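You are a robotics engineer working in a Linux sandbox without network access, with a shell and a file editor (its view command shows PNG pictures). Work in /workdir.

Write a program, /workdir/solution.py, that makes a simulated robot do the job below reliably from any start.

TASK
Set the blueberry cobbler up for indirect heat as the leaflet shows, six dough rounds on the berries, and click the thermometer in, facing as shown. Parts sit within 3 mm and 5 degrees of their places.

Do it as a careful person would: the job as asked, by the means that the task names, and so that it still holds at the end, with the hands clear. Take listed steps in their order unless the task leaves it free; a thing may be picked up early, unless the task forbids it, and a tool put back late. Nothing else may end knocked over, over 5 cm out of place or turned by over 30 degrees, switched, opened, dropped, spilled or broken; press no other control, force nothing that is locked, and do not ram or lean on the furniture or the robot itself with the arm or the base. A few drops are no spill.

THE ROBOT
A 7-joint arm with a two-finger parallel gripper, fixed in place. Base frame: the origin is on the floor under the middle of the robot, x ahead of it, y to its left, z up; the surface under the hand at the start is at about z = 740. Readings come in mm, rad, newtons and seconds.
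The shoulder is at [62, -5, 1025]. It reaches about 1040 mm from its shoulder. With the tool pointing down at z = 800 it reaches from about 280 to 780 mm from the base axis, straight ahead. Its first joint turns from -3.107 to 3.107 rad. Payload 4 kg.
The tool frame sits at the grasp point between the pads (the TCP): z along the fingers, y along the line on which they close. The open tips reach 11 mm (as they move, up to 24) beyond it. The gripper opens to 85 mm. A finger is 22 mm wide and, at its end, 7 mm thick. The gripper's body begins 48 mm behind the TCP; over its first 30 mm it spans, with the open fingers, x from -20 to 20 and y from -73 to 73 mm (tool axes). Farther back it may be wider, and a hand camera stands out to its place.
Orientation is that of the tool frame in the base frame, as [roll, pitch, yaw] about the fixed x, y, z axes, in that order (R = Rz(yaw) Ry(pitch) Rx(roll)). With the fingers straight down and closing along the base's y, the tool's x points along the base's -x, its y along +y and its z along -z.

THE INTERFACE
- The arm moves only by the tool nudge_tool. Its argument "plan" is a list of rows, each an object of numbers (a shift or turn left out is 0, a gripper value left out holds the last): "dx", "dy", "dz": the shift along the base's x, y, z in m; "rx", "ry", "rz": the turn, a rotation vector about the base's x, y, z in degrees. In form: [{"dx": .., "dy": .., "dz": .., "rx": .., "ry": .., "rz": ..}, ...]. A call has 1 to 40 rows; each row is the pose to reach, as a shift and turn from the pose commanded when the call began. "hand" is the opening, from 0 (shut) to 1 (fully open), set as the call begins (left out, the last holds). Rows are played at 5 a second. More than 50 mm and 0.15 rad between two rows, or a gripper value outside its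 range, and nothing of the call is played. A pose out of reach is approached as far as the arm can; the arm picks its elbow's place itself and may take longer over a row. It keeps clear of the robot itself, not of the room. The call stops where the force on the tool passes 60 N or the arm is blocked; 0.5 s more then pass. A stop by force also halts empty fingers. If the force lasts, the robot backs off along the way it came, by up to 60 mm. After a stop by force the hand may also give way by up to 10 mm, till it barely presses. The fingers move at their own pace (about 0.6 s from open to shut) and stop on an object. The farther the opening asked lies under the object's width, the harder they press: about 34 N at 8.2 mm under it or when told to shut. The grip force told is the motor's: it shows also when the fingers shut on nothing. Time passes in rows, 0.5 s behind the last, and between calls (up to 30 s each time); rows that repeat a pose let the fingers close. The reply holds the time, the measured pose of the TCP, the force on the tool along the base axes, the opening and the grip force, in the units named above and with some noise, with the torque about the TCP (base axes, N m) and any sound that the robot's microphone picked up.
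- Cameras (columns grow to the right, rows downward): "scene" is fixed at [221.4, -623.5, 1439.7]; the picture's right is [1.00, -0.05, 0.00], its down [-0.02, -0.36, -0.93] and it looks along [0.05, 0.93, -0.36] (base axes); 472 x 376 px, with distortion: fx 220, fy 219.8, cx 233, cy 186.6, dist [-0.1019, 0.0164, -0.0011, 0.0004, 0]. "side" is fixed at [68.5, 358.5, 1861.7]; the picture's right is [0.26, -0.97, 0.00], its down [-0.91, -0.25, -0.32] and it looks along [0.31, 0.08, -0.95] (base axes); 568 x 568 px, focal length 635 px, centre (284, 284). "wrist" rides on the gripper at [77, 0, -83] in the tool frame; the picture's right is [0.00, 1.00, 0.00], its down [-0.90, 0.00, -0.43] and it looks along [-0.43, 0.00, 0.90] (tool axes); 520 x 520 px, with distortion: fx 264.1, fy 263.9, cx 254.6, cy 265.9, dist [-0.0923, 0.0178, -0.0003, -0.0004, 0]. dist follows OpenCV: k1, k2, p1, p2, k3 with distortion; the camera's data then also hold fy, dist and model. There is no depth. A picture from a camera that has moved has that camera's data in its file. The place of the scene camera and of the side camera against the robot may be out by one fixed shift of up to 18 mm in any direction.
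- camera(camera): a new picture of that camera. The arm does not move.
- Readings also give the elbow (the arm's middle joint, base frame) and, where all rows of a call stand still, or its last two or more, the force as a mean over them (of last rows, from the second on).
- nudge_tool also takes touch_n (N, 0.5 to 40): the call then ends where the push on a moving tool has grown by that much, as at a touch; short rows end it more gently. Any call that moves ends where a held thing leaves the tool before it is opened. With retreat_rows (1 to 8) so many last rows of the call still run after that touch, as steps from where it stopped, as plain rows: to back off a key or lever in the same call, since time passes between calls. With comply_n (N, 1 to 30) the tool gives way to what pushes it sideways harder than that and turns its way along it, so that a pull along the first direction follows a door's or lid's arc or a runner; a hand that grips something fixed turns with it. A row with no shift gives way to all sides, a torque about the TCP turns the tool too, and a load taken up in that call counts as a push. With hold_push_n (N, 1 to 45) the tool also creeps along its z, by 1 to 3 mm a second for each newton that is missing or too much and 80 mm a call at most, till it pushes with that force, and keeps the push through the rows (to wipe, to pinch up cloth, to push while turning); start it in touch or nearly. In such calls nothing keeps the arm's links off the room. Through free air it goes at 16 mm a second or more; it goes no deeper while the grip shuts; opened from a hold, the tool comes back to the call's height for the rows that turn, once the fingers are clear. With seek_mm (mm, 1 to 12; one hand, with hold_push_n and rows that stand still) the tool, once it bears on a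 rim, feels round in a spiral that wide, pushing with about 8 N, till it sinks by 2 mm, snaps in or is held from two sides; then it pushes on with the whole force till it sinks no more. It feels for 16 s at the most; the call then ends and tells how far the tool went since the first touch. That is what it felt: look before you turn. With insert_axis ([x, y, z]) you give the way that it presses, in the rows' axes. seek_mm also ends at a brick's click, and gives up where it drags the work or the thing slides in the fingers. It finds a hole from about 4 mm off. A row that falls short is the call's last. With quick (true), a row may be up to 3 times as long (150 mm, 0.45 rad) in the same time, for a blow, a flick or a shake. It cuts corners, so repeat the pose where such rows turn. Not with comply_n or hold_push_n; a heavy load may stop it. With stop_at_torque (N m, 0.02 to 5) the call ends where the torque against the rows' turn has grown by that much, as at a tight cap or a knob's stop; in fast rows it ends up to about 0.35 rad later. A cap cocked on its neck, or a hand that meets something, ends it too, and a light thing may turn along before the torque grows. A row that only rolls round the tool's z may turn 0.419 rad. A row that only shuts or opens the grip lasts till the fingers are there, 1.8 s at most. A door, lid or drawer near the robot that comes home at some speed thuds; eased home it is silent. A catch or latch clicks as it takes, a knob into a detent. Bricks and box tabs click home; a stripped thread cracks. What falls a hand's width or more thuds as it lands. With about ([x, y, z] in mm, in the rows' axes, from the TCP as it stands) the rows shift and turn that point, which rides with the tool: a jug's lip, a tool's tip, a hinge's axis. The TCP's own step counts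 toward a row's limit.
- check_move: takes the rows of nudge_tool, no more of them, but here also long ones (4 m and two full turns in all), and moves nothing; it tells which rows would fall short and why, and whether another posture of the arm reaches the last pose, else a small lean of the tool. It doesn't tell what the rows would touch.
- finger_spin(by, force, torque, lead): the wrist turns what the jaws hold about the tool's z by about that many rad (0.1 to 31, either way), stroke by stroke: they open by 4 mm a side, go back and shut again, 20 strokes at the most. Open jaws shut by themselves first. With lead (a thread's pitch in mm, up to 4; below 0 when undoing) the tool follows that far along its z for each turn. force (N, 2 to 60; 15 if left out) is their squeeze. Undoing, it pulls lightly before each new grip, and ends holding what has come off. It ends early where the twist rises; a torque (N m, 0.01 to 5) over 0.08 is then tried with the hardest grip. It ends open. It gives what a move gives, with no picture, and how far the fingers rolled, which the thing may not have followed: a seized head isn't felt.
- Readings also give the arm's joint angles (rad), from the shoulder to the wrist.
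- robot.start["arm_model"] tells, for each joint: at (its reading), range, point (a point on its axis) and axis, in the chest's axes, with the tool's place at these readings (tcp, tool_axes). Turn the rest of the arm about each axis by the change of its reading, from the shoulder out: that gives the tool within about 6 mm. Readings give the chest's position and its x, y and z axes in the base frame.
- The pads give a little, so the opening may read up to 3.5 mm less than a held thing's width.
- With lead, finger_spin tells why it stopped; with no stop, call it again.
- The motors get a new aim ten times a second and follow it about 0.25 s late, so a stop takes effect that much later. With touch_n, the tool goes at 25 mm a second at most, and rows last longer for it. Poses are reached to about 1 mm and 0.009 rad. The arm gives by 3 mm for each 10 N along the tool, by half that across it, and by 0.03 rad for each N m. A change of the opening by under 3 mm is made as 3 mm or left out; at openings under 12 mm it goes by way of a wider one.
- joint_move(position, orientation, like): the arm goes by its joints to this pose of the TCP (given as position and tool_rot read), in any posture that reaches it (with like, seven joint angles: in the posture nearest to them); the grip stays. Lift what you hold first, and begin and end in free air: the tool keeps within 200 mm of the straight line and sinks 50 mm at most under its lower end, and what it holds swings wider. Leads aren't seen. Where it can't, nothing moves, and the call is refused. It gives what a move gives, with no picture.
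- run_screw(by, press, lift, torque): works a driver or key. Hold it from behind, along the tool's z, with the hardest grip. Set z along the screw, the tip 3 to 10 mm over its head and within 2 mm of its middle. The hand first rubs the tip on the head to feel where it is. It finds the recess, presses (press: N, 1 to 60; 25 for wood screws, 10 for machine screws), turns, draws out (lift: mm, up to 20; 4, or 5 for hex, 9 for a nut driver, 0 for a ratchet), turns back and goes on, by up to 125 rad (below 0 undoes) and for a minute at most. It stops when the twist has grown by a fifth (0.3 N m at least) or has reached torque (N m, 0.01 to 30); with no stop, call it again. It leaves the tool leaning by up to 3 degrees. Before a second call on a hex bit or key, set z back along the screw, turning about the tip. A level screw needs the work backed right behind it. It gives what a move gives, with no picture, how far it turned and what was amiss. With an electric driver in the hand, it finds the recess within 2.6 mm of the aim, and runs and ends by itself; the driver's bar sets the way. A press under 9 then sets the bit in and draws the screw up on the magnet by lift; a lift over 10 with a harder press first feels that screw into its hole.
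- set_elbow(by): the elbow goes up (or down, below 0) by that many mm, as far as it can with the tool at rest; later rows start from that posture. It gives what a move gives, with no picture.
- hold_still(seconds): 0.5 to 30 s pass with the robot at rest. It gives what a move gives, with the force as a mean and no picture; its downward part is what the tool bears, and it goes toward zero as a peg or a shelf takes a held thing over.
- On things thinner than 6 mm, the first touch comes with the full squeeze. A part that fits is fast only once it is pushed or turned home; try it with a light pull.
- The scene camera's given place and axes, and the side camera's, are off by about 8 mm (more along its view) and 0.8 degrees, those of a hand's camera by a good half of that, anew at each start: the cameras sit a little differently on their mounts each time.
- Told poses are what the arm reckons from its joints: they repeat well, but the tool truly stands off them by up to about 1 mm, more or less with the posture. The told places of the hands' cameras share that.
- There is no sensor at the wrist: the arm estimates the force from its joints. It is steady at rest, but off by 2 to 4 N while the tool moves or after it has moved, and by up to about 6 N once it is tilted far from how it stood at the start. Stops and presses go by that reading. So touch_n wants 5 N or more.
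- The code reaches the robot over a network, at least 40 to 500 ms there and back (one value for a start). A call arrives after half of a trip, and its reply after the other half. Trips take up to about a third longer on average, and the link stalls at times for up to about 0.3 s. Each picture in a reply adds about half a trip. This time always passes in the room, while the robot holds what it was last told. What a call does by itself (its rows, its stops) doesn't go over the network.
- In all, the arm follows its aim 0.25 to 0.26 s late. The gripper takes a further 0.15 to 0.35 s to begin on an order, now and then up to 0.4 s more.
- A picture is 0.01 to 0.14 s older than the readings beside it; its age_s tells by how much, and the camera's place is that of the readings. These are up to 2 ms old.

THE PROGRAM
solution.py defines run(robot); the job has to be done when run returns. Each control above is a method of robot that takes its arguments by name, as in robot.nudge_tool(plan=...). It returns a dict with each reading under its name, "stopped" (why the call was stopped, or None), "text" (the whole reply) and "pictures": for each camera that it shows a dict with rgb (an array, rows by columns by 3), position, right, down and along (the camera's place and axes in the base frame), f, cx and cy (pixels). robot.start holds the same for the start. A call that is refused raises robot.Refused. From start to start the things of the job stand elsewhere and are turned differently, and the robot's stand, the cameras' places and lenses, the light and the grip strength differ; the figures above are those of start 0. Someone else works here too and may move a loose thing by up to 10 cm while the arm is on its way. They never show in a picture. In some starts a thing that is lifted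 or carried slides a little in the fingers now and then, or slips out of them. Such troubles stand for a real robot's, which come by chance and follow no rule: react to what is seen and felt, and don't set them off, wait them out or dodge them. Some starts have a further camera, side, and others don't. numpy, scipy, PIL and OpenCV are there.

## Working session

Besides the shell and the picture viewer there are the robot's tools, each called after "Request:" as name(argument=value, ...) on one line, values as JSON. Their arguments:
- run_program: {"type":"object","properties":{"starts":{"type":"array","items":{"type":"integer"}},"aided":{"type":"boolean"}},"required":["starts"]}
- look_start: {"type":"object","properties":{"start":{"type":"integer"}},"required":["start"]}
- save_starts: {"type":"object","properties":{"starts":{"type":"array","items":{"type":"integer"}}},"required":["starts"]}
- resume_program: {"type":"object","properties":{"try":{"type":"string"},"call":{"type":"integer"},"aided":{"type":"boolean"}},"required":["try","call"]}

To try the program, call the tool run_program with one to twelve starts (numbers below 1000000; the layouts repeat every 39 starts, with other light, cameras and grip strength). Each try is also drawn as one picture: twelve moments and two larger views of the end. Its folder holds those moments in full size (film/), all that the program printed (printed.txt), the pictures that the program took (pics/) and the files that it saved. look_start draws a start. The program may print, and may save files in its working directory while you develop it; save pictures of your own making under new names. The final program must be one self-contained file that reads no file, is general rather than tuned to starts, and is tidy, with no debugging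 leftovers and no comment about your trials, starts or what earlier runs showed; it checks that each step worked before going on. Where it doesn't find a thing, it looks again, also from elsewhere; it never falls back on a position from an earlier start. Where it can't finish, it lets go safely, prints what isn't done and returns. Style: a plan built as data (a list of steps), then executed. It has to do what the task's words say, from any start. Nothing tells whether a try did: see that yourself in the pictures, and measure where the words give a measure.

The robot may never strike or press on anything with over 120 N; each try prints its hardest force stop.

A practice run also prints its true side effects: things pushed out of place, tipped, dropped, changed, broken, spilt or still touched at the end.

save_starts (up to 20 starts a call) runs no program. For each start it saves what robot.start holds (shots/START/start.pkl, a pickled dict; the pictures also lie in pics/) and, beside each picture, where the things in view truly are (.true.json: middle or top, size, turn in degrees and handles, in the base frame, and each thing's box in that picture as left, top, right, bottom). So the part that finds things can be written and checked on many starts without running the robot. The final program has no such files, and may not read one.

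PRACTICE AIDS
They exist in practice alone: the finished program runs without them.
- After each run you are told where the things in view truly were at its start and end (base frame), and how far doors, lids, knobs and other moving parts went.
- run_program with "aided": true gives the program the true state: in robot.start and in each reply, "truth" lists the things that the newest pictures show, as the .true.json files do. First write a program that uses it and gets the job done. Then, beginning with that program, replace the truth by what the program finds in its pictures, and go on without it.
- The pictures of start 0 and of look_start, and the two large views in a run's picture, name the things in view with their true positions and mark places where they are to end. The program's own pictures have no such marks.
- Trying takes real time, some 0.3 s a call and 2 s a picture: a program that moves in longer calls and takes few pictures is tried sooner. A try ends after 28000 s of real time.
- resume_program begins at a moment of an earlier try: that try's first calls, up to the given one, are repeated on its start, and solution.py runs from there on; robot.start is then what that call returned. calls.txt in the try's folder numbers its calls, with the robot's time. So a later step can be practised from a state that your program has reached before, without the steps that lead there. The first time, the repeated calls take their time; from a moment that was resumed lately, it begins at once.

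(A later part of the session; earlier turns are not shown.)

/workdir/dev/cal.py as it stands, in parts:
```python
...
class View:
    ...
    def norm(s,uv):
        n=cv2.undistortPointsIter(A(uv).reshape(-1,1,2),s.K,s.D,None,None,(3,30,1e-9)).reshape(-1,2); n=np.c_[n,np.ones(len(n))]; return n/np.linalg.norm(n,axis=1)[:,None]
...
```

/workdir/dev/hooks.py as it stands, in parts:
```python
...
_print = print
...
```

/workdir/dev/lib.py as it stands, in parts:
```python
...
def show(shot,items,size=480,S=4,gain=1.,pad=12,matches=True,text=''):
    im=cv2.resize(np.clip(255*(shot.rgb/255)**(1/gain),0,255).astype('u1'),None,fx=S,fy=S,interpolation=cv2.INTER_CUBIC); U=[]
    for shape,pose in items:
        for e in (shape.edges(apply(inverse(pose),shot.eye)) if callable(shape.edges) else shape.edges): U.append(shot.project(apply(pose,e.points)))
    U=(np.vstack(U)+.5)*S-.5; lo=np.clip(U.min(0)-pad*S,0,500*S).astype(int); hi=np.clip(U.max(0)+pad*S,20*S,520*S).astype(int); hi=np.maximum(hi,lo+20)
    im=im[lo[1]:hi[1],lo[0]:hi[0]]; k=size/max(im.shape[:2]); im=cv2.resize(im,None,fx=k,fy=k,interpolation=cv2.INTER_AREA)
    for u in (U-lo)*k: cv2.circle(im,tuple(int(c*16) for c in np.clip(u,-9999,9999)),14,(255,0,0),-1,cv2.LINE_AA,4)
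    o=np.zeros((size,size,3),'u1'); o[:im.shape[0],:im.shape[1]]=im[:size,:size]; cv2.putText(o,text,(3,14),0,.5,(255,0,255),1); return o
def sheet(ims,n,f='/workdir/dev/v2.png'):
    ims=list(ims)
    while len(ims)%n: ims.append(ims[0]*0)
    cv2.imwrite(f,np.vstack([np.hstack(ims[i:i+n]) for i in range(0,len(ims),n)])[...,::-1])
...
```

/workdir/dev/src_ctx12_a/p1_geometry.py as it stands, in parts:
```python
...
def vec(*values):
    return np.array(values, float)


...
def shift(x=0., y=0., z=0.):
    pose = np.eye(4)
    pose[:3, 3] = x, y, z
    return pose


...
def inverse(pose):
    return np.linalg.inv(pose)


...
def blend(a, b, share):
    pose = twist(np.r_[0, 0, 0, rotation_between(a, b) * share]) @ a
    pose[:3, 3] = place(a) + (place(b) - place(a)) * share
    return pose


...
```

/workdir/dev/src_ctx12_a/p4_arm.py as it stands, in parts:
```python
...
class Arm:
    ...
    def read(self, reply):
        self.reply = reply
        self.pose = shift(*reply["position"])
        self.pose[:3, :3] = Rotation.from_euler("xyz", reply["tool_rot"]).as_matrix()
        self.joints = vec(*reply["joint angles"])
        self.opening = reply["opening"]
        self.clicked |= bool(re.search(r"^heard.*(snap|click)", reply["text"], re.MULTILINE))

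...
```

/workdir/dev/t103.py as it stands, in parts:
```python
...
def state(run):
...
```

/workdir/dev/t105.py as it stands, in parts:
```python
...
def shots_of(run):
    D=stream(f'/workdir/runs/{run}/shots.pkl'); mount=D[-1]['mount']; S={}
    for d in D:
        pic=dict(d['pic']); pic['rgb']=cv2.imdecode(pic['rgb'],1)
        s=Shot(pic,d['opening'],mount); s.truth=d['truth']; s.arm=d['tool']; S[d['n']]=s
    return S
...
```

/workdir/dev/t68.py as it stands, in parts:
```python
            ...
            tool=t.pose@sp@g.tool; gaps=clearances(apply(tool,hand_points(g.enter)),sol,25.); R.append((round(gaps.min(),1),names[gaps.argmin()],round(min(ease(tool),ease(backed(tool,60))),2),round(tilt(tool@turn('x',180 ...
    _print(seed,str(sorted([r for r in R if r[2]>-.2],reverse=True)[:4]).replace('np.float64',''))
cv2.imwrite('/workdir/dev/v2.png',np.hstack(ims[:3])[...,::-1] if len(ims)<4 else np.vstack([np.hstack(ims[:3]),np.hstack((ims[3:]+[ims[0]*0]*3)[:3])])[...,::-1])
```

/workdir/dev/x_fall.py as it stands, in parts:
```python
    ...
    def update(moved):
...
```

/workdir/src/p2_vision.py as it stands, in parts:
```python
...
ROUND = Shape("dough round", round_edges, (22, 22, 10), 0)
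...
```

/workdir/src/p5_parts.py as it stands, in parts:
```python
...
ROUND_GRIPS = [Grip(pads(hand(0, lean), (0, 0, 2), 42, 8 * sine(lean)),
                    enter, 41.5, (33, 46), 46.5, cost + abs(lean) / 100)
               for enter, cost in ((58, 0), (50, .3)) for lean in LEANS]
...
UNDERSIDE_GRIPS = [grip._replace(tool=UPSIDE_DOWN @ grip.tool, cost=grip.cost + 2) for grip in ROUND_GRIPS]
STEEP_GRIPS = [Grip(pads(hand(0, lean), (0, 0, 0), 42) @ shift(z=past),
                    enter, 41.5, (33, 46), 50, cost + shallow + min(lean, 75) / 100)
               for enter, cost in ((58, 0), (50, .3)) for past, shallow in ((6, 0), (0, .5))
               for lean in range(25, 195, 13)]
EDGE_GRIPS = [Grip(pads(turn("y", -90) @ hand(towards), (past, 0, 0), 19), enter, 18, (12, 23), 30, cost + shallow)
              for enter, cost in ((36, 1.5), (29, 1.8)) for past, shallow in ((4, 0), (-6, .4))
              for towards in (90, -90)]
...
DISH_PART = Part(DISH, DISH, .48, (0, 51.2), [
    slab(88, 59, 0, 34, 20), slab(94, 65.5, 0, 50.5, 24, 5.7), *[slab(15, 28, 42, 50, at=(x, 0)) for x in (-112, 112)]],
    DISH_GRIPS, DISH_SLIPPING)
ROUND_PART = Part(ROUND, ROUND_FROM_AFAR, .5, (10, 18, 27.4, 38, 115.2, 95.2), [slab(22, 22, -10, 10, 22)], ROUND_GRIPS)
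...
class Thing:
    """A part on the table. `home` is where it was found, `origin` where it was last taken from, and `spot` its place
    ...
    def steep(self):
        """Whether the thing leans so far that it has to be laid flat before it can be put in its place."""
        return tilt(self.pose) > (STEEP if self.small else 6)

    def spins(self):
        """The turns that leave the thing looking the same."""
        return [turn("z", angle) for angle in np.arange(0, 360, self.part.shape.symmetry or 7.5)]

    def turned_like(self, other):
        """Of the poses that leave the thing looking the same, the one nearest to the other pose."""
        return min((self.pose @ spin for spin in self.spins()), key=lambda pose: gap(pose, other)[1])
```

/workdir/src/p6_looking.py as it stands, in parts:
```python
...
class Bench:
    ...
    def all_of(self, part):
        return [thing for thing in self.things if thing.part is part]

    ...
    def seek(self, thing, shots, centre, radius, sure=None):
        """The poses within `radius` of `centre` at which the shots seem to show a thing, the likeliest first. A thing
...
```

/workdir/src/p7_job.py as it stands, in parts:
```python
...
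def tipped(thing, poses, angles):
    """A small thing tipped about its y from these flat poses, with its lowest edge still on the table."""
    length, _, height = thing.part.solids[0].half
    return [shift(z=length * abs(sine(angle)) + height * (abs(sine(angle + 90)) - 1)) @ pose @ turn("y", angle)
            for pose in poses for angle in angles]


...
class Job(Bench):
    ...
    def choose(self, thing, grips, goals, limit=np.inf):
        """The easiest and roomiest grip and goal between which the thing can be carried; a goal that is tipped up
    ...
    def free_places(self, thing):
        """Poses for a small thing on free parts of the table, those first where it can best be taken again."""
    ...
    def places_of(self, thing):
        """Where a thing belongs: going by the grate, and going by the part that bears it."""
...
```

Request:
run_program(starts=[61,41,44,46,51,52,54,57,58,62], aided=true)

```text
start 61: the program ran to its end; ended at 632 s after 334 calls; force stops 0; side effects: none; picture: runs/061_start61/film.png
truly, at the start (base frame, mm): iron baking grate middle [486.0, 443.0, 757.0], turned -88.0 degrees; heat shield middle [448.0, 744.0, 750.0], turned 7.0 degrees; wire trivet middle [529.0, 53.0, 755.0], turned -114.0 degrees; blueberry dish middle [315.0, 21.0, 766.0], turned 99.0 degrees; dough round middle [254.0, 810.0, 750.0], turned 155.0 degrees; dough round middle [256.0, 455.0, 758.0], turned -67.0 degrees; dough round middle [245.0, 360.0, 758.0], turned -144.0 degrees; dough round middle [324.0, 558.0, 758.0], turned 91.0 degrees; dough round middle [459.0, 245.0, 750.0], turned -153.0 degrees; dough round middle [324.0, 325.0, 755.0], turned -109.0 degrees; grate thermometer middle [231.0, 540.0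, 755.0], turned 160.0 degrees; floured board middle [293.0, 455.0, 744.0], turned -90.0 degrees; wooden block middle [275.0, 685.0, 751.0], turned -90.0 degrees
truly, at the end (base frame, mm): iron baking grate middle [486.0, 443.0, 757.0], turned -88.0 degrees; heat shield middle [485.0, 456.0, 767.0], turned 91.0 degrees; wire trivet middle [485.0, 457.0, 776.0], turned -89.0 degrees; blueberry dish middle [486.0, 457.0, 817.0], turned -88.0 degrees; dough round middle [458.0, 455.0, 835.0], turned 88.0 degrees; dough round middle [512.0, 514.0, 835.0], turned 2.0 degrees; dough round middle [456.0, 511.0, 835.0], turned -161.0 degrees; dough round middle [515.0, 458.0, 835.0], turned 39.0 degrees; dough round middle [515.0, 402.0, 835.0], turned -143.0 degrees; dough round middle [459.0, 400.0, 835.0], turned -49.0 degrees; grate thermometer middle [231.0, 540.0, 755.0], turned 160.0 degrees; floured board middle [293.0, 455.0, 744.0], turned -90.0 degrees; leaflet middle [713.0, 430.0, 873.0], turned -91.0 degrees; wooden block middle [275.0, 685.0, 751.0], turned -90.0 degrees
Done.

start 41: the program ran to its end; ended at 787 s after 376 calls; force stops 0; side effects: none; picture: runs/061_start41/film.png
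truly, at the start (base frame, mm): iron baking grate middle [497.0, 439.0, 757.0], turned -92.0 degrees; heat shield middle [477.0, 698.0, 750.0], turned 0.0 degrees; wire trivet middle [508.0, 102.0, 755.0], turned -86.0 degrees; blueberry dish middle [315.0, 121.0, 766.0], turned -76.0 degrees; dough round middle [245.0, 613.0, 750.0], turned 101.0 degrees; dough round middle [228.0, 446.0, 758.0], turned 12.0 degrees; dough round middle [250.0, 365.0, 758.0], turned -44.0 degrees; dough round middle [321.0, 509.0, 758.0], turned 98.0 degrees; dough round middle [324.0, 441.0, 758.0], turned 2.0 degrees; dough round middle [327.0, 318.0, 756.0], turned 55.0 degrees; grate thermometer middle [288.0, 808.0, 748.0], turned 145.0 degrees; floured board middle [287.0, 441.0, 744.0], turned -90.0 degrees; wooden block middle [275.0, 685.0, 751.0], turned -90.0 degrees
truly, at the end (base frame, mm): iron baking grate middle [497.0, 439.0, 757.0], turned -92.0 degrees; heat shield middle [497.0, 453.0, 767.0], turned 88.0 degrees; wire trivet middle [498.0, 453.0, 776.0], turned -92.0 degrees; blueberry dish middle [497.0, 452.0, 817.0], turned 88.0 degrees; dough round middle [524.0, 394.0, 835.0], turned 98.0 degrees; dough round middle [471.0, 510.0, 835.0], turned -146.0 degrees; dough round middle [467.0, 397.0, 835.0], turned -35.0 degrees; dough round middle [525.0, 451.0, 835.0], turned 39.0 degrees; dough round middle [527.0, 507.0, 835.0], turned 77.0 degrees; dough round middle [468.0, 453.0, 835.0], turned 21.0 degrees; grate thermometer middle [288.0, 808.0, 748.0], turned 145.0 degrees; floured board middle [287.0, 441.0, 744.0], turned -90.0 degrees; leaflet middle [747.0, 448.0, 873.0], turned -80.0 degrees; wooden block middle [275.0, 685.0, 751.0], turned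 -90.0 degrees
Done.

start 44: the program ran to its end; ended at 1547 s after 638 calls; force stops 0; side effects: none; picture: runs/061_start44/film.png
truly, at the start (base frame, mm): iron baking grate middle [505.0, 402.0, 757.0], turned -90.0 degrees; heat shield middle [461.0, 666.0, 750.0], turned -2.0 degrees; wire trivet middle [522.0, 55.0, 755.0], turned -92.0 degrees; blueberry dish middle [323.0, 117.0, 766.0], turned -88.0 degrees; dough round middle [223.0, 486.0, 757.0], turned 109.0 degrees; dough round middle [239.0, 412.0, 758.0], turned 126.0 degrees; dough round middle [323.0, 413.0, 758.0], turned -1.0 degrees; dough round middle [222.0, 325.0, 757.0], turned -144.0 degrees; dough round middle [298.0, 563.0, 750.0], turned -160.0 degrees; dough round middle [333.0, 312.0, 758.0], turned 13.0 degrees; grate thermometer middle [217.0, 558.0, 748.0], turned 39.0 degrees; wooden block middle [275.0, 635.0, 751.0], turned -90.0 degrees; floured board middle [293.0, 405.0, 744.0], turned -90.0 degrees
truly, at the end (base frame, mm): iron baking grate middle [505.0, 402.0, 757.0], turned -90.0 degrees; heat shield middle [506.0, 417.0, 767.0], turned -90.0 degrees; wire trivet middle [505.0, 417.0, 776.0], turned -91.0 degrees; blueberry dish middle [506.0, 417.0, 817.0], turned 89.0 degrees; dough round middle [222.0, 486.0, 756.0], turned 113.0 degrees; dough round middle [290.0, 538.0, 762.0], turned 89.0 degrees; dough round middle [476.0, 362.0, 835.0], turned -43.0 degrees; dough round middle [479.0, 473.0, 835.0], turned -146.0 degrees; dough round middle [299.0, 567.0, 750.0], turned -163.0 degrees; dough round middle [487.0, 417.0, 835.0], turned -27.0 degrees; grate thermometer middle [217.0, 558.0, 748.0], turned 39.0 degrees;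 floured board middle [293.0, 405.0, 744.0], turned -90.0 degrees; wooden block middle [275.0, 635.0, 751.0], turned -90.0 degrees
trivet in the shield: he trivet isn't where it was
back middle dough round: ough round isn't to be found
back middle dough round: ough round isn't to be found
back middle dough round: ough round isn't to be found
back middle dough round: ough round isn't to be found
back middle dough round: ough round isn't to be found
back middle dough round: ough round isn't to be found
back middle dough round: ough round isn't to be found
Not done: the back middle dough round; the back left dough round; the back right dough round; a look over the six rounds; the dish still in its place.

start 46: the program ran to its end; ended at 1106 s after 529 calls; force stops 0; side effects: cb round1 on the floor; picture: runs/061_start46/film.png
truly, at the start (base frame, mm): iron baking grate middle [385.0, -430.0, 757.0], turned -180.0 degrees; heat shield middle [653.0, -387.0, 750.0], turned -89.0 degrees; wire trivet middle [40.0, -568.0, 755.0], turned 59.0 degrees; blueberry dish middle [56.0, -242.0, 766.0], turned 178.0 degrees; dough round middle [458.0, -185.0, 758.0], turned -151.0 degrees; dough round middle [764.0, -229.0, 750.0], turned -87.0 degrees; dough round middle [300.0, -179.0, 756.0], turned 105.0 degrees; dough round middle [498.0, -285.0, 758.0], turned -149.0 degrees; dough round middle [406.0, -286.0, 758.0], turned -87.0 degrees; dough round middle [312.0, -255.0, 758.0], turned -63.0 degrees; grate thermometer middle [573.0, -197.0, 748.0], turned -174.0 degrees; floured board middle [405.0, -249.0, 744.0], turned -179.0 degrees; wooden block middle [635.0, -225.0, 751.0], turned -180.0 degrees
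truly, at the end (base frame, mm): iron baking grate middle [385.0, -430.0, 757.0], turned -180.0 degrees; heat shield middle [400.0, -429.0, 767.0], turned 0.0 degrees; wire trivet middle [400.0, -430.0, 776.0], turned 0.0 degrees; blueberry dish middle [399.0, -430.0, 817.0], turned -180.0 degrees; dough round middle [455.0, -402.0, 835.0], turned 18.0 degrees; dough round middle [-288.0, 1359.0, 22.0], turned 77.0 degrees; dough round middle [342.0, -404.0, 835.0], turned 72.0 degrees; dough round middle [456.0, -457.0, 835.0], turned -180.0 degrees; dough round middle [344.0, -458.0, 835.0], turned -2.0 degrees; dough round middle [400.0, -458.0, 835.0], turned -94.0 degrees; grate thermometer middle [573.0, -197.0, 748.0], turned -175.0 degrees; floured board middle [405.0, -249.0, 744.0], turned -179.0 degrees; leaflet middle [409.0, -682.0, 873.0], turned -173.0 degrees; wooden block middle [635.0, -225.0, 751.0], turned -180.0 degrees
front middle dough round: ough round isn't to be found
gone
Done.

start 51: the program ran to its end; ended at 1257 s after 586 calls; force stops 0; side effects: none; picture: runs/061_start51/film.png
truly, at the start (base frame, mm): iron baking grate middle [497.0, 362.0, 757.0], turned -93.0 degrees; heat shield middle [489.0, 725.0, 750.0], turned 13.0 degrees; wire trivet middle [599.0, -5.0, 755.0], turned -89.0 degrees; blueberry dish middle [296.0, 110.0, 766.0], turned -94.0 degrees; dough round middle [256.0, 481.0, 758.0], turned -90.0 degrees; dough round middle [256.0, 405.0, 758.0], turned -67.0 degrees; dough round middle [253.0, 300.0, 758.0], turned 45.0 degrees; dough round middle [338.0, 484.0, 758.0], turned -49.0 degrees; dough round middle [265.0, 560.0, 750.0], turned 74.0 degrees; dough round middle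 [335.0, 309.0, 758.0], turned 136.0 degrees; grate thermometer middle [262.0, 744.0, 748.0], turned 151.0 degrees; leaflet middle [720.0, 385.0, 873.0], turned -92.0 degrees; floured board middle [293.0, 405.0, 744.0], turned -90.0 degrees
truly, at the end (base frame, mm): iron baking grate middle [497.0, 362.0, 757.0], turned -93.0 degrees; heat shield middle [497.0, 376.0, 767.0], turned 87.0 degrees; wire trivet middle [498.0, 376.0, 776.0], turned -94.0 degrees; blueberry dish middle [497.0, 376.0, 817.0], turned -94.0 degrees; dough round middle [526.0, 373.0, 835.0], turned -133.0 degrees; dough round middle [527.0, 430.0, 835.0], turned 149.0 degrees; dough round middle [469.0, 377.0, 835.0], turned -27.0 degrees; dough round middle [466.0, 322.0, 835.0], turned -154.0 degrees; dough round middle [521.0, 318.0, 835.0], turned 119.0 degrees; dough round middle [475.0, 435.0, 835.0], turned 18.0 degrees; grate thermometer middle [262.0, 744.0, 748.0], turned 151.0 degrees; floured board middle [293.0, 405.0, 744.0], turned -90.0 degrees; leaflet middle [720.0, 385.0, 873.0], turned -92.0 degrees; wooden block middle [275.0, 635.0, 751.0], turned -90.0 degrees
back middle dough round: ough round isn't to be found
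Done.

start 52: the program ran to its end; ended at 846 s after 378 calls; force stops 0; side effects: none; picture: runs/061_start52/film.png
truly, at the start (base frame, mm): iron baking grate middle [539.0, -450.0, 757.0], turned 177.0 degrees; heat shield middle [845.0, -406.0, 750.0], turned 99.0 degrees; wire trivet middle [148.0, -507.0, 755.0], turned -112.0 degrees; blueberry dish middle [201.0, -260.0, 766.0], turned 178.0 degrees; dough round middle [646.0, -198.0, 758.0], turned -60.0 degrees; dough round middle [626.0, -276.0, 758.0], turned 67.0 degrees; dough round middle [542.0, -170.0, 756.0], turned 73.0 degrees; dough round middle [378.0, -268.0, 750.0], turned 96.0 degrees; dough round middle [716.0, -199.0, 750.0], turned -81.0 degrees; dough round middle [555.0, -279.0, 758.0], turned -157.0 degrees; grate thermometer middle [876.0, -224.0, 748.0], turned -117.0 degrees; floured board middle [555.0, -243.0, 744.0], turned -180.0 degrees; wooden block middle [785.0, -225.0, 751.0], turned -180.0 degrees
truly, at the end (base frame, mm): iron baking grate middle [539.0, -450.0, 757.0], turned 177.0 degrees; heat shield middle [553.0, -450.0, 767.0], turned 177.0 degrees; wire trivet middle [553.0, -451.0, 776.0], turned 177.0 degrees; blueberry dish middle [553.0, -451.0, 817.0], turned -3.0 degrees; dough round middle [646.0, -198.0, 758.0], turned -60.0 degrees; dough round middle [495.0, -423.0, 835.0], turned 173.0 degrees; dough round middle [533.0, -407.0, 851.0], turned -54.0 degrees; dough round middle [608.0, -426.0, 835.0], turned -142.0 degrees; dough round middle [716.0, -199.0, 750.0], turned -81.0 degrees; dough round middle [554.0, -424.0, 835.0], turned -132.0 degrees; grate thermometer middle [876.0, -224.0, 748.0], turned -117.0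 degrees; floured board middle [555.0, -243.0, 744.0], turned 180.0 degrees; wooden block middle [785.0, -225.0, 751.0], turned -180.0 degrees; leaflet middle [524.0, -711.0, 873.0], turned -176.0 degrees
back middle dough round:  way to take the dough round
back middle dough round:  way to take the dough round
back middle dough round:  way to take the dough round
back middle dough round:  way to take the dough round
back middle dough round:  way to take the dough round
back middle dough round:  way to take the dough round
back middle dough round:  way to take the dough round
Not done: the back middle dough round; the back left dough round; the back right dough round; a look over the six rounds; the dish still in its place.

start 54: the program ran to its end; ended at 744 s after 358 calls; force stops 0; side effects: none; picture: runs/061_start54/film.png
truly, at the start (base frame, mm): iron baking grate middle [452.0, -446.0, 757.0], turned -178.0 degrees; heat shield middle [723.0, -450.0, 750.0], turned -95.0 degrees; wire trivet middle [43.0, -476.0, 755.0], turned -18.0 degrees; blueberry dish middle [130.0, -229.0, 766.0], turned 179.0 degrees; dough round middle [514.0, -202.0, 758.0], turned -178.0 degrees; dough round middle [408.0, -192.0, 758.0], turned -56.0 degrees; dough round middle [306.0, -181.0, 754.0], turned 155.0 degrees; dough round middle [517.0, -287.0, 758.0], turned -178.0 degrees; dough round middle [440.0, -279.0, 758.0], turned -86.0 degrees; dough round middle [321.0, -281.0, 757.0], turned -49.0 degrees; grate thermometer middle [608.0, -242.0, 748.0], turned 155.0 degrees; floured board middle [439.0, -242.0, 744.0], turned -178.0 degrees; wooden block middle [685.0, -225.0, 751.0], turned -180.0 degrees; leaflet middle [495.0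, -688.0, 873.0], turned 180.0 degrees
truly, at the end (base frame, mm): iron baking grate middle [452.0, -446.0, 757.0], turned -178.0 degrees; heat shield middle [466.0, -446.0, 767.0], turned -178.0 degrees; wire trivet middle [467.0, -446.0, 776.0], turned 3.0 degrees; blueberry dish middle [466.0, -446.0, 817.0], turned 3.0 degrees; dough round middle [468.0, -474.0, 835.0], turned 132.0 degrees; dough round middle [410.0, -420.0, 835.0], turned -76.0 degrees; dough round middle [465.0, -418.0, 835.0], turned -64.0 degrees; dough round middle [523.0, -472.0, 835.0], turned 169.0 degrees; dough round middle [412.0, -476.0, 835.0], turned -134.0 degrees; dough round middle [521.0, -416.0, 835.0], turned -120.0 degrees; grate thermometer middle [608.0, -242.0, 748.0], turned 155.0 degrees; floured board middle [439.0, -242.0, 744.0], turned -178.0 degrees; leaflet middle [495.0, -688.0, 873.0], turned 180.0 degrees; wooden block middle [685.0, -225.0, 751.0], turned -180.0 degrees
back right dough round: ugh round isn't where it was
Done.

start 57: the program ran to its end; ended at 1405 s after 544 calls; force stops 0; side effects: none; picture: runs/061_start57/film.png
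truly, at the start (base frame, mm): iron baking grate middle [540.0, 480.0, 757.0], turned -88.0 degrees; heat shield middle [528.0, 781.0, 750.0], turned -176.0 degrees; wire trivet middle [561.0, 186.0, 755.0], turned 180.0 degrees; blueberry dish middle [348.0, 174.0, 766.0], turned -85.0 degrees; dough round middle [271.0, 595.0, 756.0], turned -93.0 degrees; dough round middle [274.0, 460.0, 757.0], turned -145.0 degrees; dough round middle [274.0, 364.0, 750.0], turned -62.0 degrees; dough round middle [347.0, 837.0, 750.0], turned 62.0 degrees; dough round middle [392.0, 583.0, 758.0], turned -58.0 degrees; dough round middle [391.0, 418.0, 758.0], turned -70.0 degrees; grate thermometer middle [350.0, 675.0, 748.0], turned 66.0 degrees; floured board middle [343.0, 505.0, 744.0], turned -90.0 degrees; wooden block middle [325.0, 735.0, 751.0], turned -90.0 degrees
truly, at the end (base frame, mm): iron baking grate middle [540.0, 480.0, 757.0], turned -88.0 degrees; heat shield middle [540.0, 493.0, 767.0], turned 92.0 degrees; wire trivet middle [539.0, 493.0, 776.0], turned 92.0 degrees; blueberry dish middle [538.0, 494.0, 817.0], turned 92.0 degrees; dough round middle [512.0, 492.0, 835.0], turned -133.0 degrees; dough round middle [508.0, 549.0, 835.0], turned -178.0 degrees; dough round middle [551.0, 427.0, 835.0], turned 106.0 degrees; dough round middle [567.0, 495.0, 835.0], turned -7.0 degrees; dough round middle [391.0, 582.0, 758.0], turned -60.0 degrees; dough round middle [508.0, 437.0, 835.0], turned -7.0 degrees; grate thermometer middle [350.0, 675.0, 748.0], turned 66.0 degrees; floured board middle [339.0, 506.0, 744.0], turned -92.0 degrees; leaflet middle [800.0, 499.0, 873.0], turned -91.0 degrees; wooden block middle [325.0, 735.0, 751.0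], turned -90.0 degrees
back left dough round:  way to take the dough round
back left dough round:  way to take the dough round
back left dough round:  way to take the dough round
back left dough round:  way to take the dough round
back left dough round:  way to take the dough round
back left dough round:  way to take the dough round
Not done: the back left dough round; the back right dough round; a look over the six rounds; the dish still in its place.

start 58: the program ran to its end; ended at 624 s after 270 calls; force stops 0; side effects: none; picture: runs/061_start58/film.png
truly, at the start (base frame, mm): iron baking grate middle [579.0, 496.0, 757.0], turned -93.0 degrees; heat shield middle [556.0, 781.0, 750.0], turned 17.0 degrees; wire trivet middle [679.0, 86.0, 755.0], turned -178.0 degrees; blueberry dish middle [394.0, 175.0, 766.0], turned -94.0 degrees; dough round middle [345.0, 608.0, 757.0], turned -53.0 degrees; dough round middle [344.0, 489.0, 758.0], turned -67.0 degrees; dough round middle [342.0, 350.0, 750.0], turned 81.0 degrees; dough round middle [418.0, 565.0, 758.0], turned -21.0 degrees; dough round middle [418.0, 489.0, 758.0], turned 2.0 degrees; dough round middle [586.0, 253.0, 750.0], turned -32.0 degrees; grate thermometer middle [337.0, 697.0, 748.0], turned 5.0 degrees; floured board middle [381.0, 489.0, 744.0], turned -90.0 degrees
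truly, at the end (base frame, mm): iron baking grate middle [579.0, 496.0, 757.0], turned -93.0 degrees; heat shield middle [580.0, 510.0, 767.0], turned 86.0 degrees; wire trivet middle [581.0, 510.0, 776.0], turned -94.0 degrees; blueberry dish middle [579.0, 511.0, 817.0], turned 87.0 degrees; dough round middle [345.0, 608.0, 757.0], turned -53.0 degrees; dough round middle [344.0, 489.0, 758.0], turned -67.0 degrees; dough round middle [552.0, 507.0, 835.0], turned 80.0 degrees; dough round middle [418.0, 565.0, 758.0], turned -21.0 degrees; dough round middle [418.0, 489.0, 758.0], turned 2.0 degrees; dough round middle [547.0, 553.0, 835.0], turned -18.0 degrees; grate thermometer middle [337.0, 697.0, 748.0], turned 5.0 degrees; floured board middle [381.0, 489.0, 744.0], turned -90.0 degrees; wooden block middle [375.0, 735.0, 751.0], turned -90.0 degrees; leaflet middle [828.0, 578.0, 873.0], turned -87.0 degrees
front left dough round:  way to take the dough round
front left dough round:  way to take the dough round
front left dough round:  way to take the dough round
front left dough round:  way to take the dough round
front left dough round:  way to take the dough round
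front left dough round:  way to take the dough round
front left dough round:  way to take the dough round
Not done: the front left dough round; the front right dough round; the back middle dough round; the back left dough round; the back right dough round; a look over the six rounds; the dish still in its place.

start 62: the program ran to its end; ended at 564 s after 295 calls; force stops 0; side effects: none; picture: runs/061_start62/film.png
truly, at the start (base frame, mm): iron baking grate middle [542.0, 484.0, 757.0], turned -88.0 degrees; heat shield middle [517.0, 790.0, 750.0], turned 18.0 degrees; wire trivet middle [585.0, 136.0, 755.0], turned -19.0 degrees; blueberry dish middle [360.0, 177.0, 766.0], turned -82.0 degrees; dough round middle [294.0, 478.0, 758.0], turned 91.0 degrees; dough round middle [304.0, 402.0, 758.0], turned -14.0 degrees; dough round middle [308.0, 659.0, 750.0], turned 58.0 degrees; dough round middle [263.0, 846.0, 750.0], turned 60.0 degrees; dough round middle [373.0, 497.0, 758.0], turned 6.0 degrees; dough round middle [533.0, 292.0, 750.0], turned 168.0 degrees; grate thermometer middle [353.0, 572.0, 756.0], turned -170.0 degrees
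truly, at the end (base frame, mm): iron baking grate middle [542.0, 484.0, 757.0], turned -88.0 degrees; heat shield middle [543.0, 498.0, 767.0], turned 92.0 degrees; wire trivet middle [544.0, 499.0, 776.0], turned -87.0 degrees; blueberry dish middle [542.0, 498.0, 817.0], turned 92.0 degrees; dough round middle [509.0, 448.0, 835.0], turned 37.0 degrees; dough round middle [514.0, 552.0, 835.0], turned -134.0 degrees; dough round middle [308.0, 659.0, 750.0], turned 58.0 degrees; dough round middle [516.0, 496.0, 835.0], turned -7.0 degrees; dough round middle [373.0, 497.0, 758.0], turned 6.0 degrees; dough round middle [533.0, 292.0, 750.0], turned 168.0 degrees; grate thermometer middle [353.0, 572.0, 756.0], turned -170.0 degrees; floured board middle [336.0, 494.0, 744.0], turned -86.0 degrees; wooden block middle [325.0, 735.0, 751.0], turned -90.0 degrees; leaflet middle [792.0, 563.0, 873.0], turned -89.0 degrees
front right dough round:  way to take the dough round
front right dough round:  way to take the dough round
front right dough round:  way to take the dough round
front right dough round:  way to take the dough round
front right dough round:  way to take the dough round
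front right dough round:  way to take the dough round
front right dough round:  way to take the dough round
Not done: the front right dough round; the back middle dough round; the back left dough round; the back right dough round; a look over the six rounds; the dish still in its place.
```

```bash
cd /workdir; for s in 52 57 58 62 44; do echo "--- $s"; awk '/^==/{buf=""} {buf=buf"\n"$0} /Not done/{print buf}' runs/061_start$s/log.txt | grep -v "way \|BUG" | head -34 | cut -c1-150; done
```

```text
--- 52

== the back middle dough round t 714.10
    seek dough round (0.80 0.69 0.69 0.54 0.27 0.23)
    seek dough round (0.82 0.82 0.81 0.34 0.26 0.25)
  #92 top dough round [ 524.  -330.3  749.9] tilt 0.0 err [ 0.  -0.3 -0.1] yaw 0.0 truetilt 0
  grip dough round lean 12 (0.12 0.24)
  #93 there dough round 73 0.70 (0.49 0.84)
  #93 near dough round [ 524.2 -330.3  749.9] tilt 0.0 err [ 0.2 -0.3 -0.1] yaw 0.0 truetilt 0
  #94 there dough round 39 0.63 (0.26 0.79)
  shut 41.20 1.60 (-0.70 -1.50 1.00) [ 1.  -0.1  0.5]
  DROP dough round 12 [  2.9 -45.7 135.2]
  lost 45.90 0.00
!! the back middle dough round the dough round isn't in the fingers
    seek dough round (0.74 0.71 0.38 0.37 0.36 0.34)
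    seek dough round (0.89 0.89 0.89 0.75 0.74 0.74)
  #96 top dough round [ 533.3 -407.5  851.8] tilt 43.8 err [ 0.3 -0.5  0.8] yaw 0.0 truetilt 42
    seek dough round (0.71 0.70 0.38 0.36 0.35 0.35)
    seek dough round (0.91 0.70 0.70 0.58 0.55 0.54)
  #98 top dough round [ 533.6 -407.5  851.5] tilt 43.7 err [ 0.6 -0.5  0.5] yaw 0.0 truetilt 42
    seek dough round (0.71 0.70 0.37 0.35 0.35 0.34)
    seek dough round (0.89 0.71 0.71 0.69 0.63 0.55)
  #100 top dough round [ 533.4 -407.6  852.2] tilt 43.7 err [ 0.4 -0.6  1.2] yaw 0.0 truetilt 42
    seek dough round (0.72 0.72 0.36 0.36 0.33 0.33)
    seek dough round (0.86 0.73 0.73 0.73 0.68 0.61)
  #102 top dough round [ 533.4 -407.6  851.7] tilt 43.6 err [ 0.4 -0.6  0.7] yaw 0.0 truetilt 42
    seek dough round (0.70 0.34 0.31 0.31 0.30 0.30)
    seek dough round (0.88 0.70 0.70 0.63 0.59 0.58)
  #104 top dough round [ 533.4 -407.6  852.1] tilt 43.9 err [ 0.4 -0.6  1.1] yaw 0.0 truetilt 42
    seek dough round (0.68 0.67 0.36 0.35 0.34 0.34)
    seek dough round (0.84 0.68 0.67 0.61 0.52 0.51)
  #106 top dough round [ 533.5 -407.4  852. ] tilt 43.4 err [ 0.5 -0.4  1. ] yaw 0.0 truetilt 42
    seek dough round (0.68 0.68 0.37 0.33 0.33 0.33)
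    seek dough round (0.88 0.70 0.68 0.67 0.67 0.58)
  #108 top dough round [ 533.6 -407.5  851.3] tilt 43.8 err [ 0.6 -0.5  0.3] yaw 0.0 truetilt 42
--- 57

== the back left dough round t 1061.70
    seek dough round (0.77 0.76 0.76 0.27 0.27 0.27)
    seek dough round (0.78 0.77 0.69 0.68 0.31 0.28)
  #130 top dough round [426.7 384.8 758.4] tilt 28.4 err [ 0.7 -0.2  0.4] yaw 0.0 truetilt 26
  grip dough round lean 35 (0.35 1.07)
  #131 there dough round 74 0.75 (0.94 0.14)
  #131 near dough round [426.7 385.  758.1] tilt 28.5 err [ 0.7 -0.   0.1] yaw 0.0 truetilt 26
  #132 there dough round 37 0.73 (1.17 0.08)
    nudge 1100.90 stopped in row 3: the held thing left the tool; th ()  (0.71 0.00) (-1.10 -1.00 1.10) 42.40 0.00
  shut 42.00 1.00 (-1.00 -1.20 1.30) [-0.2 -0.   1.1]
  DROP dough round 2 [  77.9 -104.1  135.2]
  lost 46.00 0.10
!! the back left dough round the dough round isn't in the fingers
    seek dough round (0.95 0.93 0.91 0.90 0.89 0.31)
    seek dough round (0.77 0.77 0.76 0.76 0.76 0.30)
    seek dough round (0.76 0.54 0.43 0.43 0.42 0.42)
  #136 top dough round [412.6 453.4 757.6] tilt 180.0 err [-0.4  0.4  2.6] yaw 0.0 truetilt 162
  grip dough round lean 142 (0.75 1.63)
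  #137 there dough round 62 0.33 (2.81 2.94)
  #137 near dough round [412.8 453.5 756.2] tilt 161.3 err [-0.2  0.5  1.2] yaw 0.0 truetilt 162
  by joints 20 162.27
  by joints 60 162.35
  by joints 110 162.44
  grip dough round lean 142 (0.75 1.54)
  shut 40.40 2.10 (-2.30 -0.70 0.40) [ 0.2 -0.1  0.3]
  by joints 20 162.34
  by joints 60 162.42
  by joints 110 162.50
  lowered [0. 0. 0.] [ 0.2  0.2 -0.6] 1.40 40.40 1.90
    seek dough round (0.79 0.26 0.25 0.21 0.20 0.20)
    seek dough round (0.78 0.78 0.58 0.56 0.50 0.46)
  #139 top dough round [680.  199.2 760.5] tilt 89.3 err [ 0.   0.2 -0.5] yaw 0.0 truetilt 90
  grip dough round lean 64 (0.64 0.69)
--- 58

== the front left dough round t 510.50
    seek dough round (0.84 0.84 0.82 0.30 0.30 0.21)
  #65 top dough round [586.1 251.8 750.2] tilt 0.0 err [ 0.1 -1.2  0.2] yaw 0.0 truetilt 0
  grip dough round lean 45 (0.45 0.62)
  #66 there dough round 71 0.75 (2.43 0.73)
  #66 near dough round [586.3 252.  750.2] tilt 0.0 err [ 0.3 -1.   0.2] yaw 0.0 truetilt 0
  #67 there dough round 36 0.53 (2.64 0.31)
  shut 40.00 2.30 (0.70 -1.80 1.20) [-0.5  0.5  0.7]
  DROP dough round 21 [-31.3 -22.4 135.2]
  lost 46.10 0.10
!! the front left dough round the dough round isn't in the fingers
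    seek dough round (0.93 0.93 0.35 0.31 0.31 0.31)
    seek dough round (0.90 0.90 0.32 0.32 0.29 0.28)
  #71 top dough round [546.9 551.6 835.4] tilt 0.0 err [-0.1 -1.4  0.4] yaw 0.0 truetilt 0
    seek dough round (0.86 0.86 0.34 0.30 0.30 0.29)
  #73 top dough round [546.9 551.6 835.4] tilt 0.0 err [-0.1 -1.4  0.4] yaw 0.0 truetilt 0
    seek dough round (0.90 0.90 0.32 0.32 0.31 0.31)
  #75 top dough round [546.9 551.7 835.4] tilt 0.0 err [-0.1 -1.3  0.4] yaw 0.0 truetilt 0
    seek dough round (0.89 0.88 0.32 0.30 0.29 0.29)
  #77 top dough round [546.9 551.6 835.4] tilt 0.0 err [-0.1 -1.4  0.4] yaw 0.0 truetilt 0
    seek dough round (0.91 0.91 0.37 0.31 0.30 0.29)
  #79 top dough round [547.  551.6 835.4] tilt 0.0 err [ 0.  -1.4  0.4] yaw 0.0 truetilt 0
    seek dough round (0.86 0.86 0.31 0.30 0.29 0.28)
  #81 top dough round [547.  551.8 835.4] tilt 0.0 err [ 0.  -1.2  0.4] yaw 0.0 truetilt 0
    seek dough round (0.88 0.88 0.33 0.29 0.28 0.27)
  #83 top dough round [547.  551.7 835.4] tilt 0.0 err [-0.  -1.3  0.4] yaw 0.0 truetilt 0
!! Not done: the front left dough round; the front right dough round; the back middle dough round; the back left dough round; the back right dough rou
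--- 62

== the front right dough round t 472.60
    seek dough round (0.92 0.91 0.91 0.90 0.80 0.45)
  #74 top dough round [294.8 477.6 757.3] tilt 0.0 err [ 0.8 -0.4 -0.7] yaw 0.0 truetilt 0
  grip dough round lean 0 (0.00 0.70)
  #75 there dough round 74 0.91 (0.97 0.66)
  #75 near dough round [294.7 477.4 757.3] tilt 0.0 err [ 0.7 -0.6 -0.7] yaw 0.0 truetilt 0
  #76 there dough round 38 0.77 (1.48 1.34)
    nudge 493.20 stopped in row 3: the held thing left the tool; th ()  (0.94 0.00) (-0.40 0.20 0.10) 43.90 0.00
    nudge 496.90 stopped in row 3: the held thing left the tool; th ()  (0.42 0.00) (-0.40 0.30 0.00) 46.80 2.80
  shut 42.10 0.80 (-0.30 0.10 0.00) [-0.  -0.1 -0.5]
  DROP dough round 21 [ 37.1 -55.5 135.2]
  lost 46.10 0.10
!! the front right dough round the dough round isn't in the fingers
    seek dough round (0.93 0.93 0.36 0.32 0.32 0.30)
    seek dough round (0.93 0.93 0.93 0.38 0.34 0.30)
  #80 top dough round [510.5 446.8 834.5] tilt 0.0 err [ 1.5 -1.2 -0.5] yaw 0.0 truetilt 0
    seek dough round (0.94 0.92 0.47 0.35 0.34 0.33)
  #82 top dough round [510.1 446.9 834.5] tilt 0.0 err [ 1.1 -1.1 -0.5] yaw 0.0 truetilt 0
    seek dough round (0.93 0.93 0.36 0.35 0.35 0.31)
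  #84 top dough round [510.1 446.7 834.5] tilt 0.0 err [ 1.1 -1.3 -0.5] yaw 0.0 truetilt 0
    seek dough round (0.93 0.93 0.38 0.38 0.35 0.34)
  #86 top dough round [510.2 446.9 834.5] tilt 0.0 err [ 1.2 -1.1 -0.5] yaw 0.0 truetilt 0
    seek dough round (0.96 0.91 0.47 0.34 0.33 0.30)
  #88 top dough round [510.2 446.9 834.5] tilt 0.0 err [ 1.2 -1.1 -0.5] yaw 0.0 truetilt 0
    seek dough round (0.95 0.95 0.91 0.35 0.34 0.34)
  #90 top dough round [510.1 446.8 834.5] tilt 0.0 err [ 1.1 -1.2 -0.5] yaw 0.0 truetilt 0
    seek dough round (0.93 0.92 0.91 0.35 0.34 0.34)
  #92 top dough round [510.2 446.9 834.5] tilt 0.0 err [ 1.2 -1.1 -0.5] yaw 0.0 truetilt 0
!! Not done: the front right dough round; the back middle dough round; the back left dough round; the back right dough round; a look over the six roun
--- 44

== the back middle dough round t 645.80
    seek dough round (0.88 0.84 0.82 0.82 0.82 0.31)
  #85 top dough round [232.7 418.8 757.7] tilt 0.0 err [ 0.7 -1.2 -0.3] yaw 0.0 truetilt 0
  grip dough round lean 0 (0.00 0.11)
  #86 there dough round 74 0.78 (0.70 0.77)
  #86 near dough round [232.7 418.7 757.7] tilt 0.0 err [ 0.7 -1.3 -0.3] yaw 0.0 truetilt 0
  #87 there dough round 38 0.65 (1.70 1.10)
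  shut 41.70 1.50 (0.40 0.70 1.20) [0.2 0.  0.7]
    nudge 673.30 None (heard: thud)  (0.17 0.21) (0.00 0.00 1.60) 52.40 0.00
  DROP dough round 14 [-14.2 -96.9 135.2]
  lost 46.50 0.10
!! the back middle dough round the dough round isn't in the fingers
    seek dough round (0.37 0.33 0.33 0.32 0.31 0.30)
    seek dough round (0.96 0.95 0.95 0.95 0.95 0.95)
    seek dough round (0.78 0.72 0.72 0.72 0.54 0.50)
    seek dough round (0.79 0.72 0.61 0.60 0.59 0.55)
    seek dough round (0.29 0.28 0.23 0.23 0.21 0.20)
    seek dough round (0.52 0.51 0.48 0.46 0.45 0.45)
    seek dough round (0.28 0.25 0.25 0.24 0.24 0.23)
    seek dough round (0.50 0.49 0.47 0.44 0.43 0.43)
    seek dough round (0.67 0.59 0.38 0.36 0.33 0.32)
    seek dough round (0.78 0.68 0.48 0.42 0.41 0.39)
    seek dough round (0.22 0.21 0.21 0.21 0.20 0.20)
    seek dough round (0.58 0.43 0.42 0.38 0.38 0.37)
    seek dough round (0.35 0.27 0.26 0.20 0.20 0.19)
    seek dough round (0.60 0.55 0.53 0.52 0.52 0.51)
!! back middle dough round: ough round isn't to be found
  TRUE ((222.00 486.00 756.00) (290.00 538.00 762.00) (299.00 567.00 750.00) (476.00 362.00 835.00) (479.00 473.00 835.00) (487.00 417.00 835.00))
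    seek dough round (0.34 0.33 0.33 0.32 0.32 0.32)
    seek dough round (0.97 0.97 0.97 0.94 0.94 0.94)
    seek dough round (0.78 0.77 0.77 0.77 0.54 0.53)
    seek dough round (0.77 0.73 0.60 0.59 0.59 0.57)
    seek dough round (0.25 0.25 0.21 0.20 0.20 0.18)
```

```bash
cd /workdir; cat > dev/t114.py <<'E'
exec(open('/workdir/dev/t105.py').read().split("if __name__")[0])
def log(*a): pass
import time
_cl=clearances; MODE={'veto':True}
def clearances(points,solids,horizon=60.):
    r=_cl(points,solids,horizon)
    if horizon==5.:
        MODE.setdefault('seen',[]).append(round(float(r.min()),1))
        if not MODE['veto']: return r+99
    return r
CASES={'061_start52':((533.4,-407.6,852),98,(0,28)),'061_start58':((547,551.6,835.4),73,(-56,-28)),'061_start62':((510.2,446.9,834.5),82,(56,-28)),'061_start57':((551,427,835),None,(-56,28))}
def setup(run):
    p,n,spot=CASES[run]; S=shots_of(run); j=state(run); n=n or max(S)
    T=[q['centre'] for q in S[n].truth if 'round' in q['name']]; c=min(T,key=lambda q:np.linalg.norm(vec(*p)-q))
    R=j.all_of(ROUND_PART); keep=[x for x in R if x.spot is not None and x.spot!=spot]
    t=Thing(ROUND_PART,shift(*p)); t.fallen=True; t.spot=spot
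    j.things=[x for x in j.things if x.part is not ROUND_PART]+keep+[t]
    t.pose=j.seek(t,[S[n-1],S[n]],vec(*p),110)[0]
    class A: pose=S[n].arm
    j.arm=A
    return j,t
def attempt(j,t):
    if t.steep(): grips,goals=STEEP_GRIPS+EDGE_GRIPS+UNDERSIDE_GRIPS,tipped(t, j.free_places(t)[:40], (0, 18, 36, 90, 100, 180))
    else: grips,goals=ROUND_GRIPS,[blend(*j.places_of(t),.5)@s for s in t.spins()]
    try:
        g,goal=j.choose(t,grips,goals); return [i for i,x in enumerate(grips) if x is g][0],g.enter,g.cost
    except NoGrip: return 'nogrip'
if __name__=='__main__':
  for run in CASES:
    j,t=setup(run); D=j.all_of(DISH_PART)[0].turned_like(j.grate.pose)
    _print(run,'in dish',(inverse(D)@t.pose)[:3,3].round(1),'axis',(inverse(D)@t.pose)[:3,2].round(2),'others',[tuple((inverse(D)@x.pose)[:2,3].round()) for x in j.all_of(ROUND_PART) if x is not t])
    for v in True,False:
        MODE.update(veto=v,seen=[]); _print('   veto',v,attempt(j,t),MODE['seen'][:20])
E
python3 dev/t114.py 2>&1 | grep -v "seek dough" | sed 's/np.float64//g'
```

```text
061_start52 in dish [ 21.4 -43.3  57.8] axis [ 0.6 -0.4  0.7] others [((57.0), (-27.0)), ((2.0), (-28.0)), ((-54.0), (-28.0))]
   veto True nogrip [-2.8, -2.7]
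   veto False (17, 58, 1.1400000000000001) [-2.8, -2.7]
061_start58 in dish [-39.3 -34.6  44. ] axis [-0. -0.  1.] others [((1.0), (-27.0))]
   veto True nogrip []
   veto False nogrip []
061_start62 in dish [ 48.4 -35.5  44. ] axis [-0.  0.  1.] others [((-56.0), (-27.0)), ((2.0), (-27.0))]
   veto True nogrip [-0.2, 1.5, 0.4, 0.4, 0.4]
   veto False (18, 49, 3.5) [-0.2, 1.5, 0.4, 0.4, 0.4]
061_start57 in dish [67.8 11.2 40.5] axis [-0. -0. -1.] others [((1.0), (29.0)), ((2.0), (-27.0)), ((-55.0), (-28.0)), ((57.0), (-27.0))]
   veto True nogrip []
   veto False nogrip []
```

```bash
cd /workdir; cat > dev/t115.py <<'E'
exec(open('/workdir/dev/lib.py').read())
ims=[]
for run,n,p in (('061_start52',98,(533.4,-407.6,852)),('061_start58',73,(547,551.6,835.4)),('061_start62',82,(510.2,446.9,834.5)),('061_start57',None,(551,427,835)),('061_start44',92,(290,538,762)),('061_start44',93,(290,538,762))):
    S=shots_of(run); s=S[n or max(S)]
    ims.append(show(s,[(ROUND,shift(*p))],size=400,pad=70,text=f'{run} {n}'))
sheet(ims,3)
E
python3 dev/t115.py; grep -n "def finger_sections" -A16 src/p1_geometry.py
```

```text
158:def finger_sections(opening):
159-    """Cross-sections of a finger and its linkage: z, half the width in x, inner y and outer y."""
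160-    y, z = opening / 2, fingertip(opening)
161-    return np.array([(z, 11, y, y + 7), (z - 3.6, 11, y, y + 7), (z - 10, 11, y, y + 13.5), (z - 32, 11, y, y + 14),
162-                     (z - 38, 14, y, y + 17), (z - 56, 14, y - 4, y + 31), (-62, 20, 0, y / 2 + 52), (-78, 20, 0, 45)])
```

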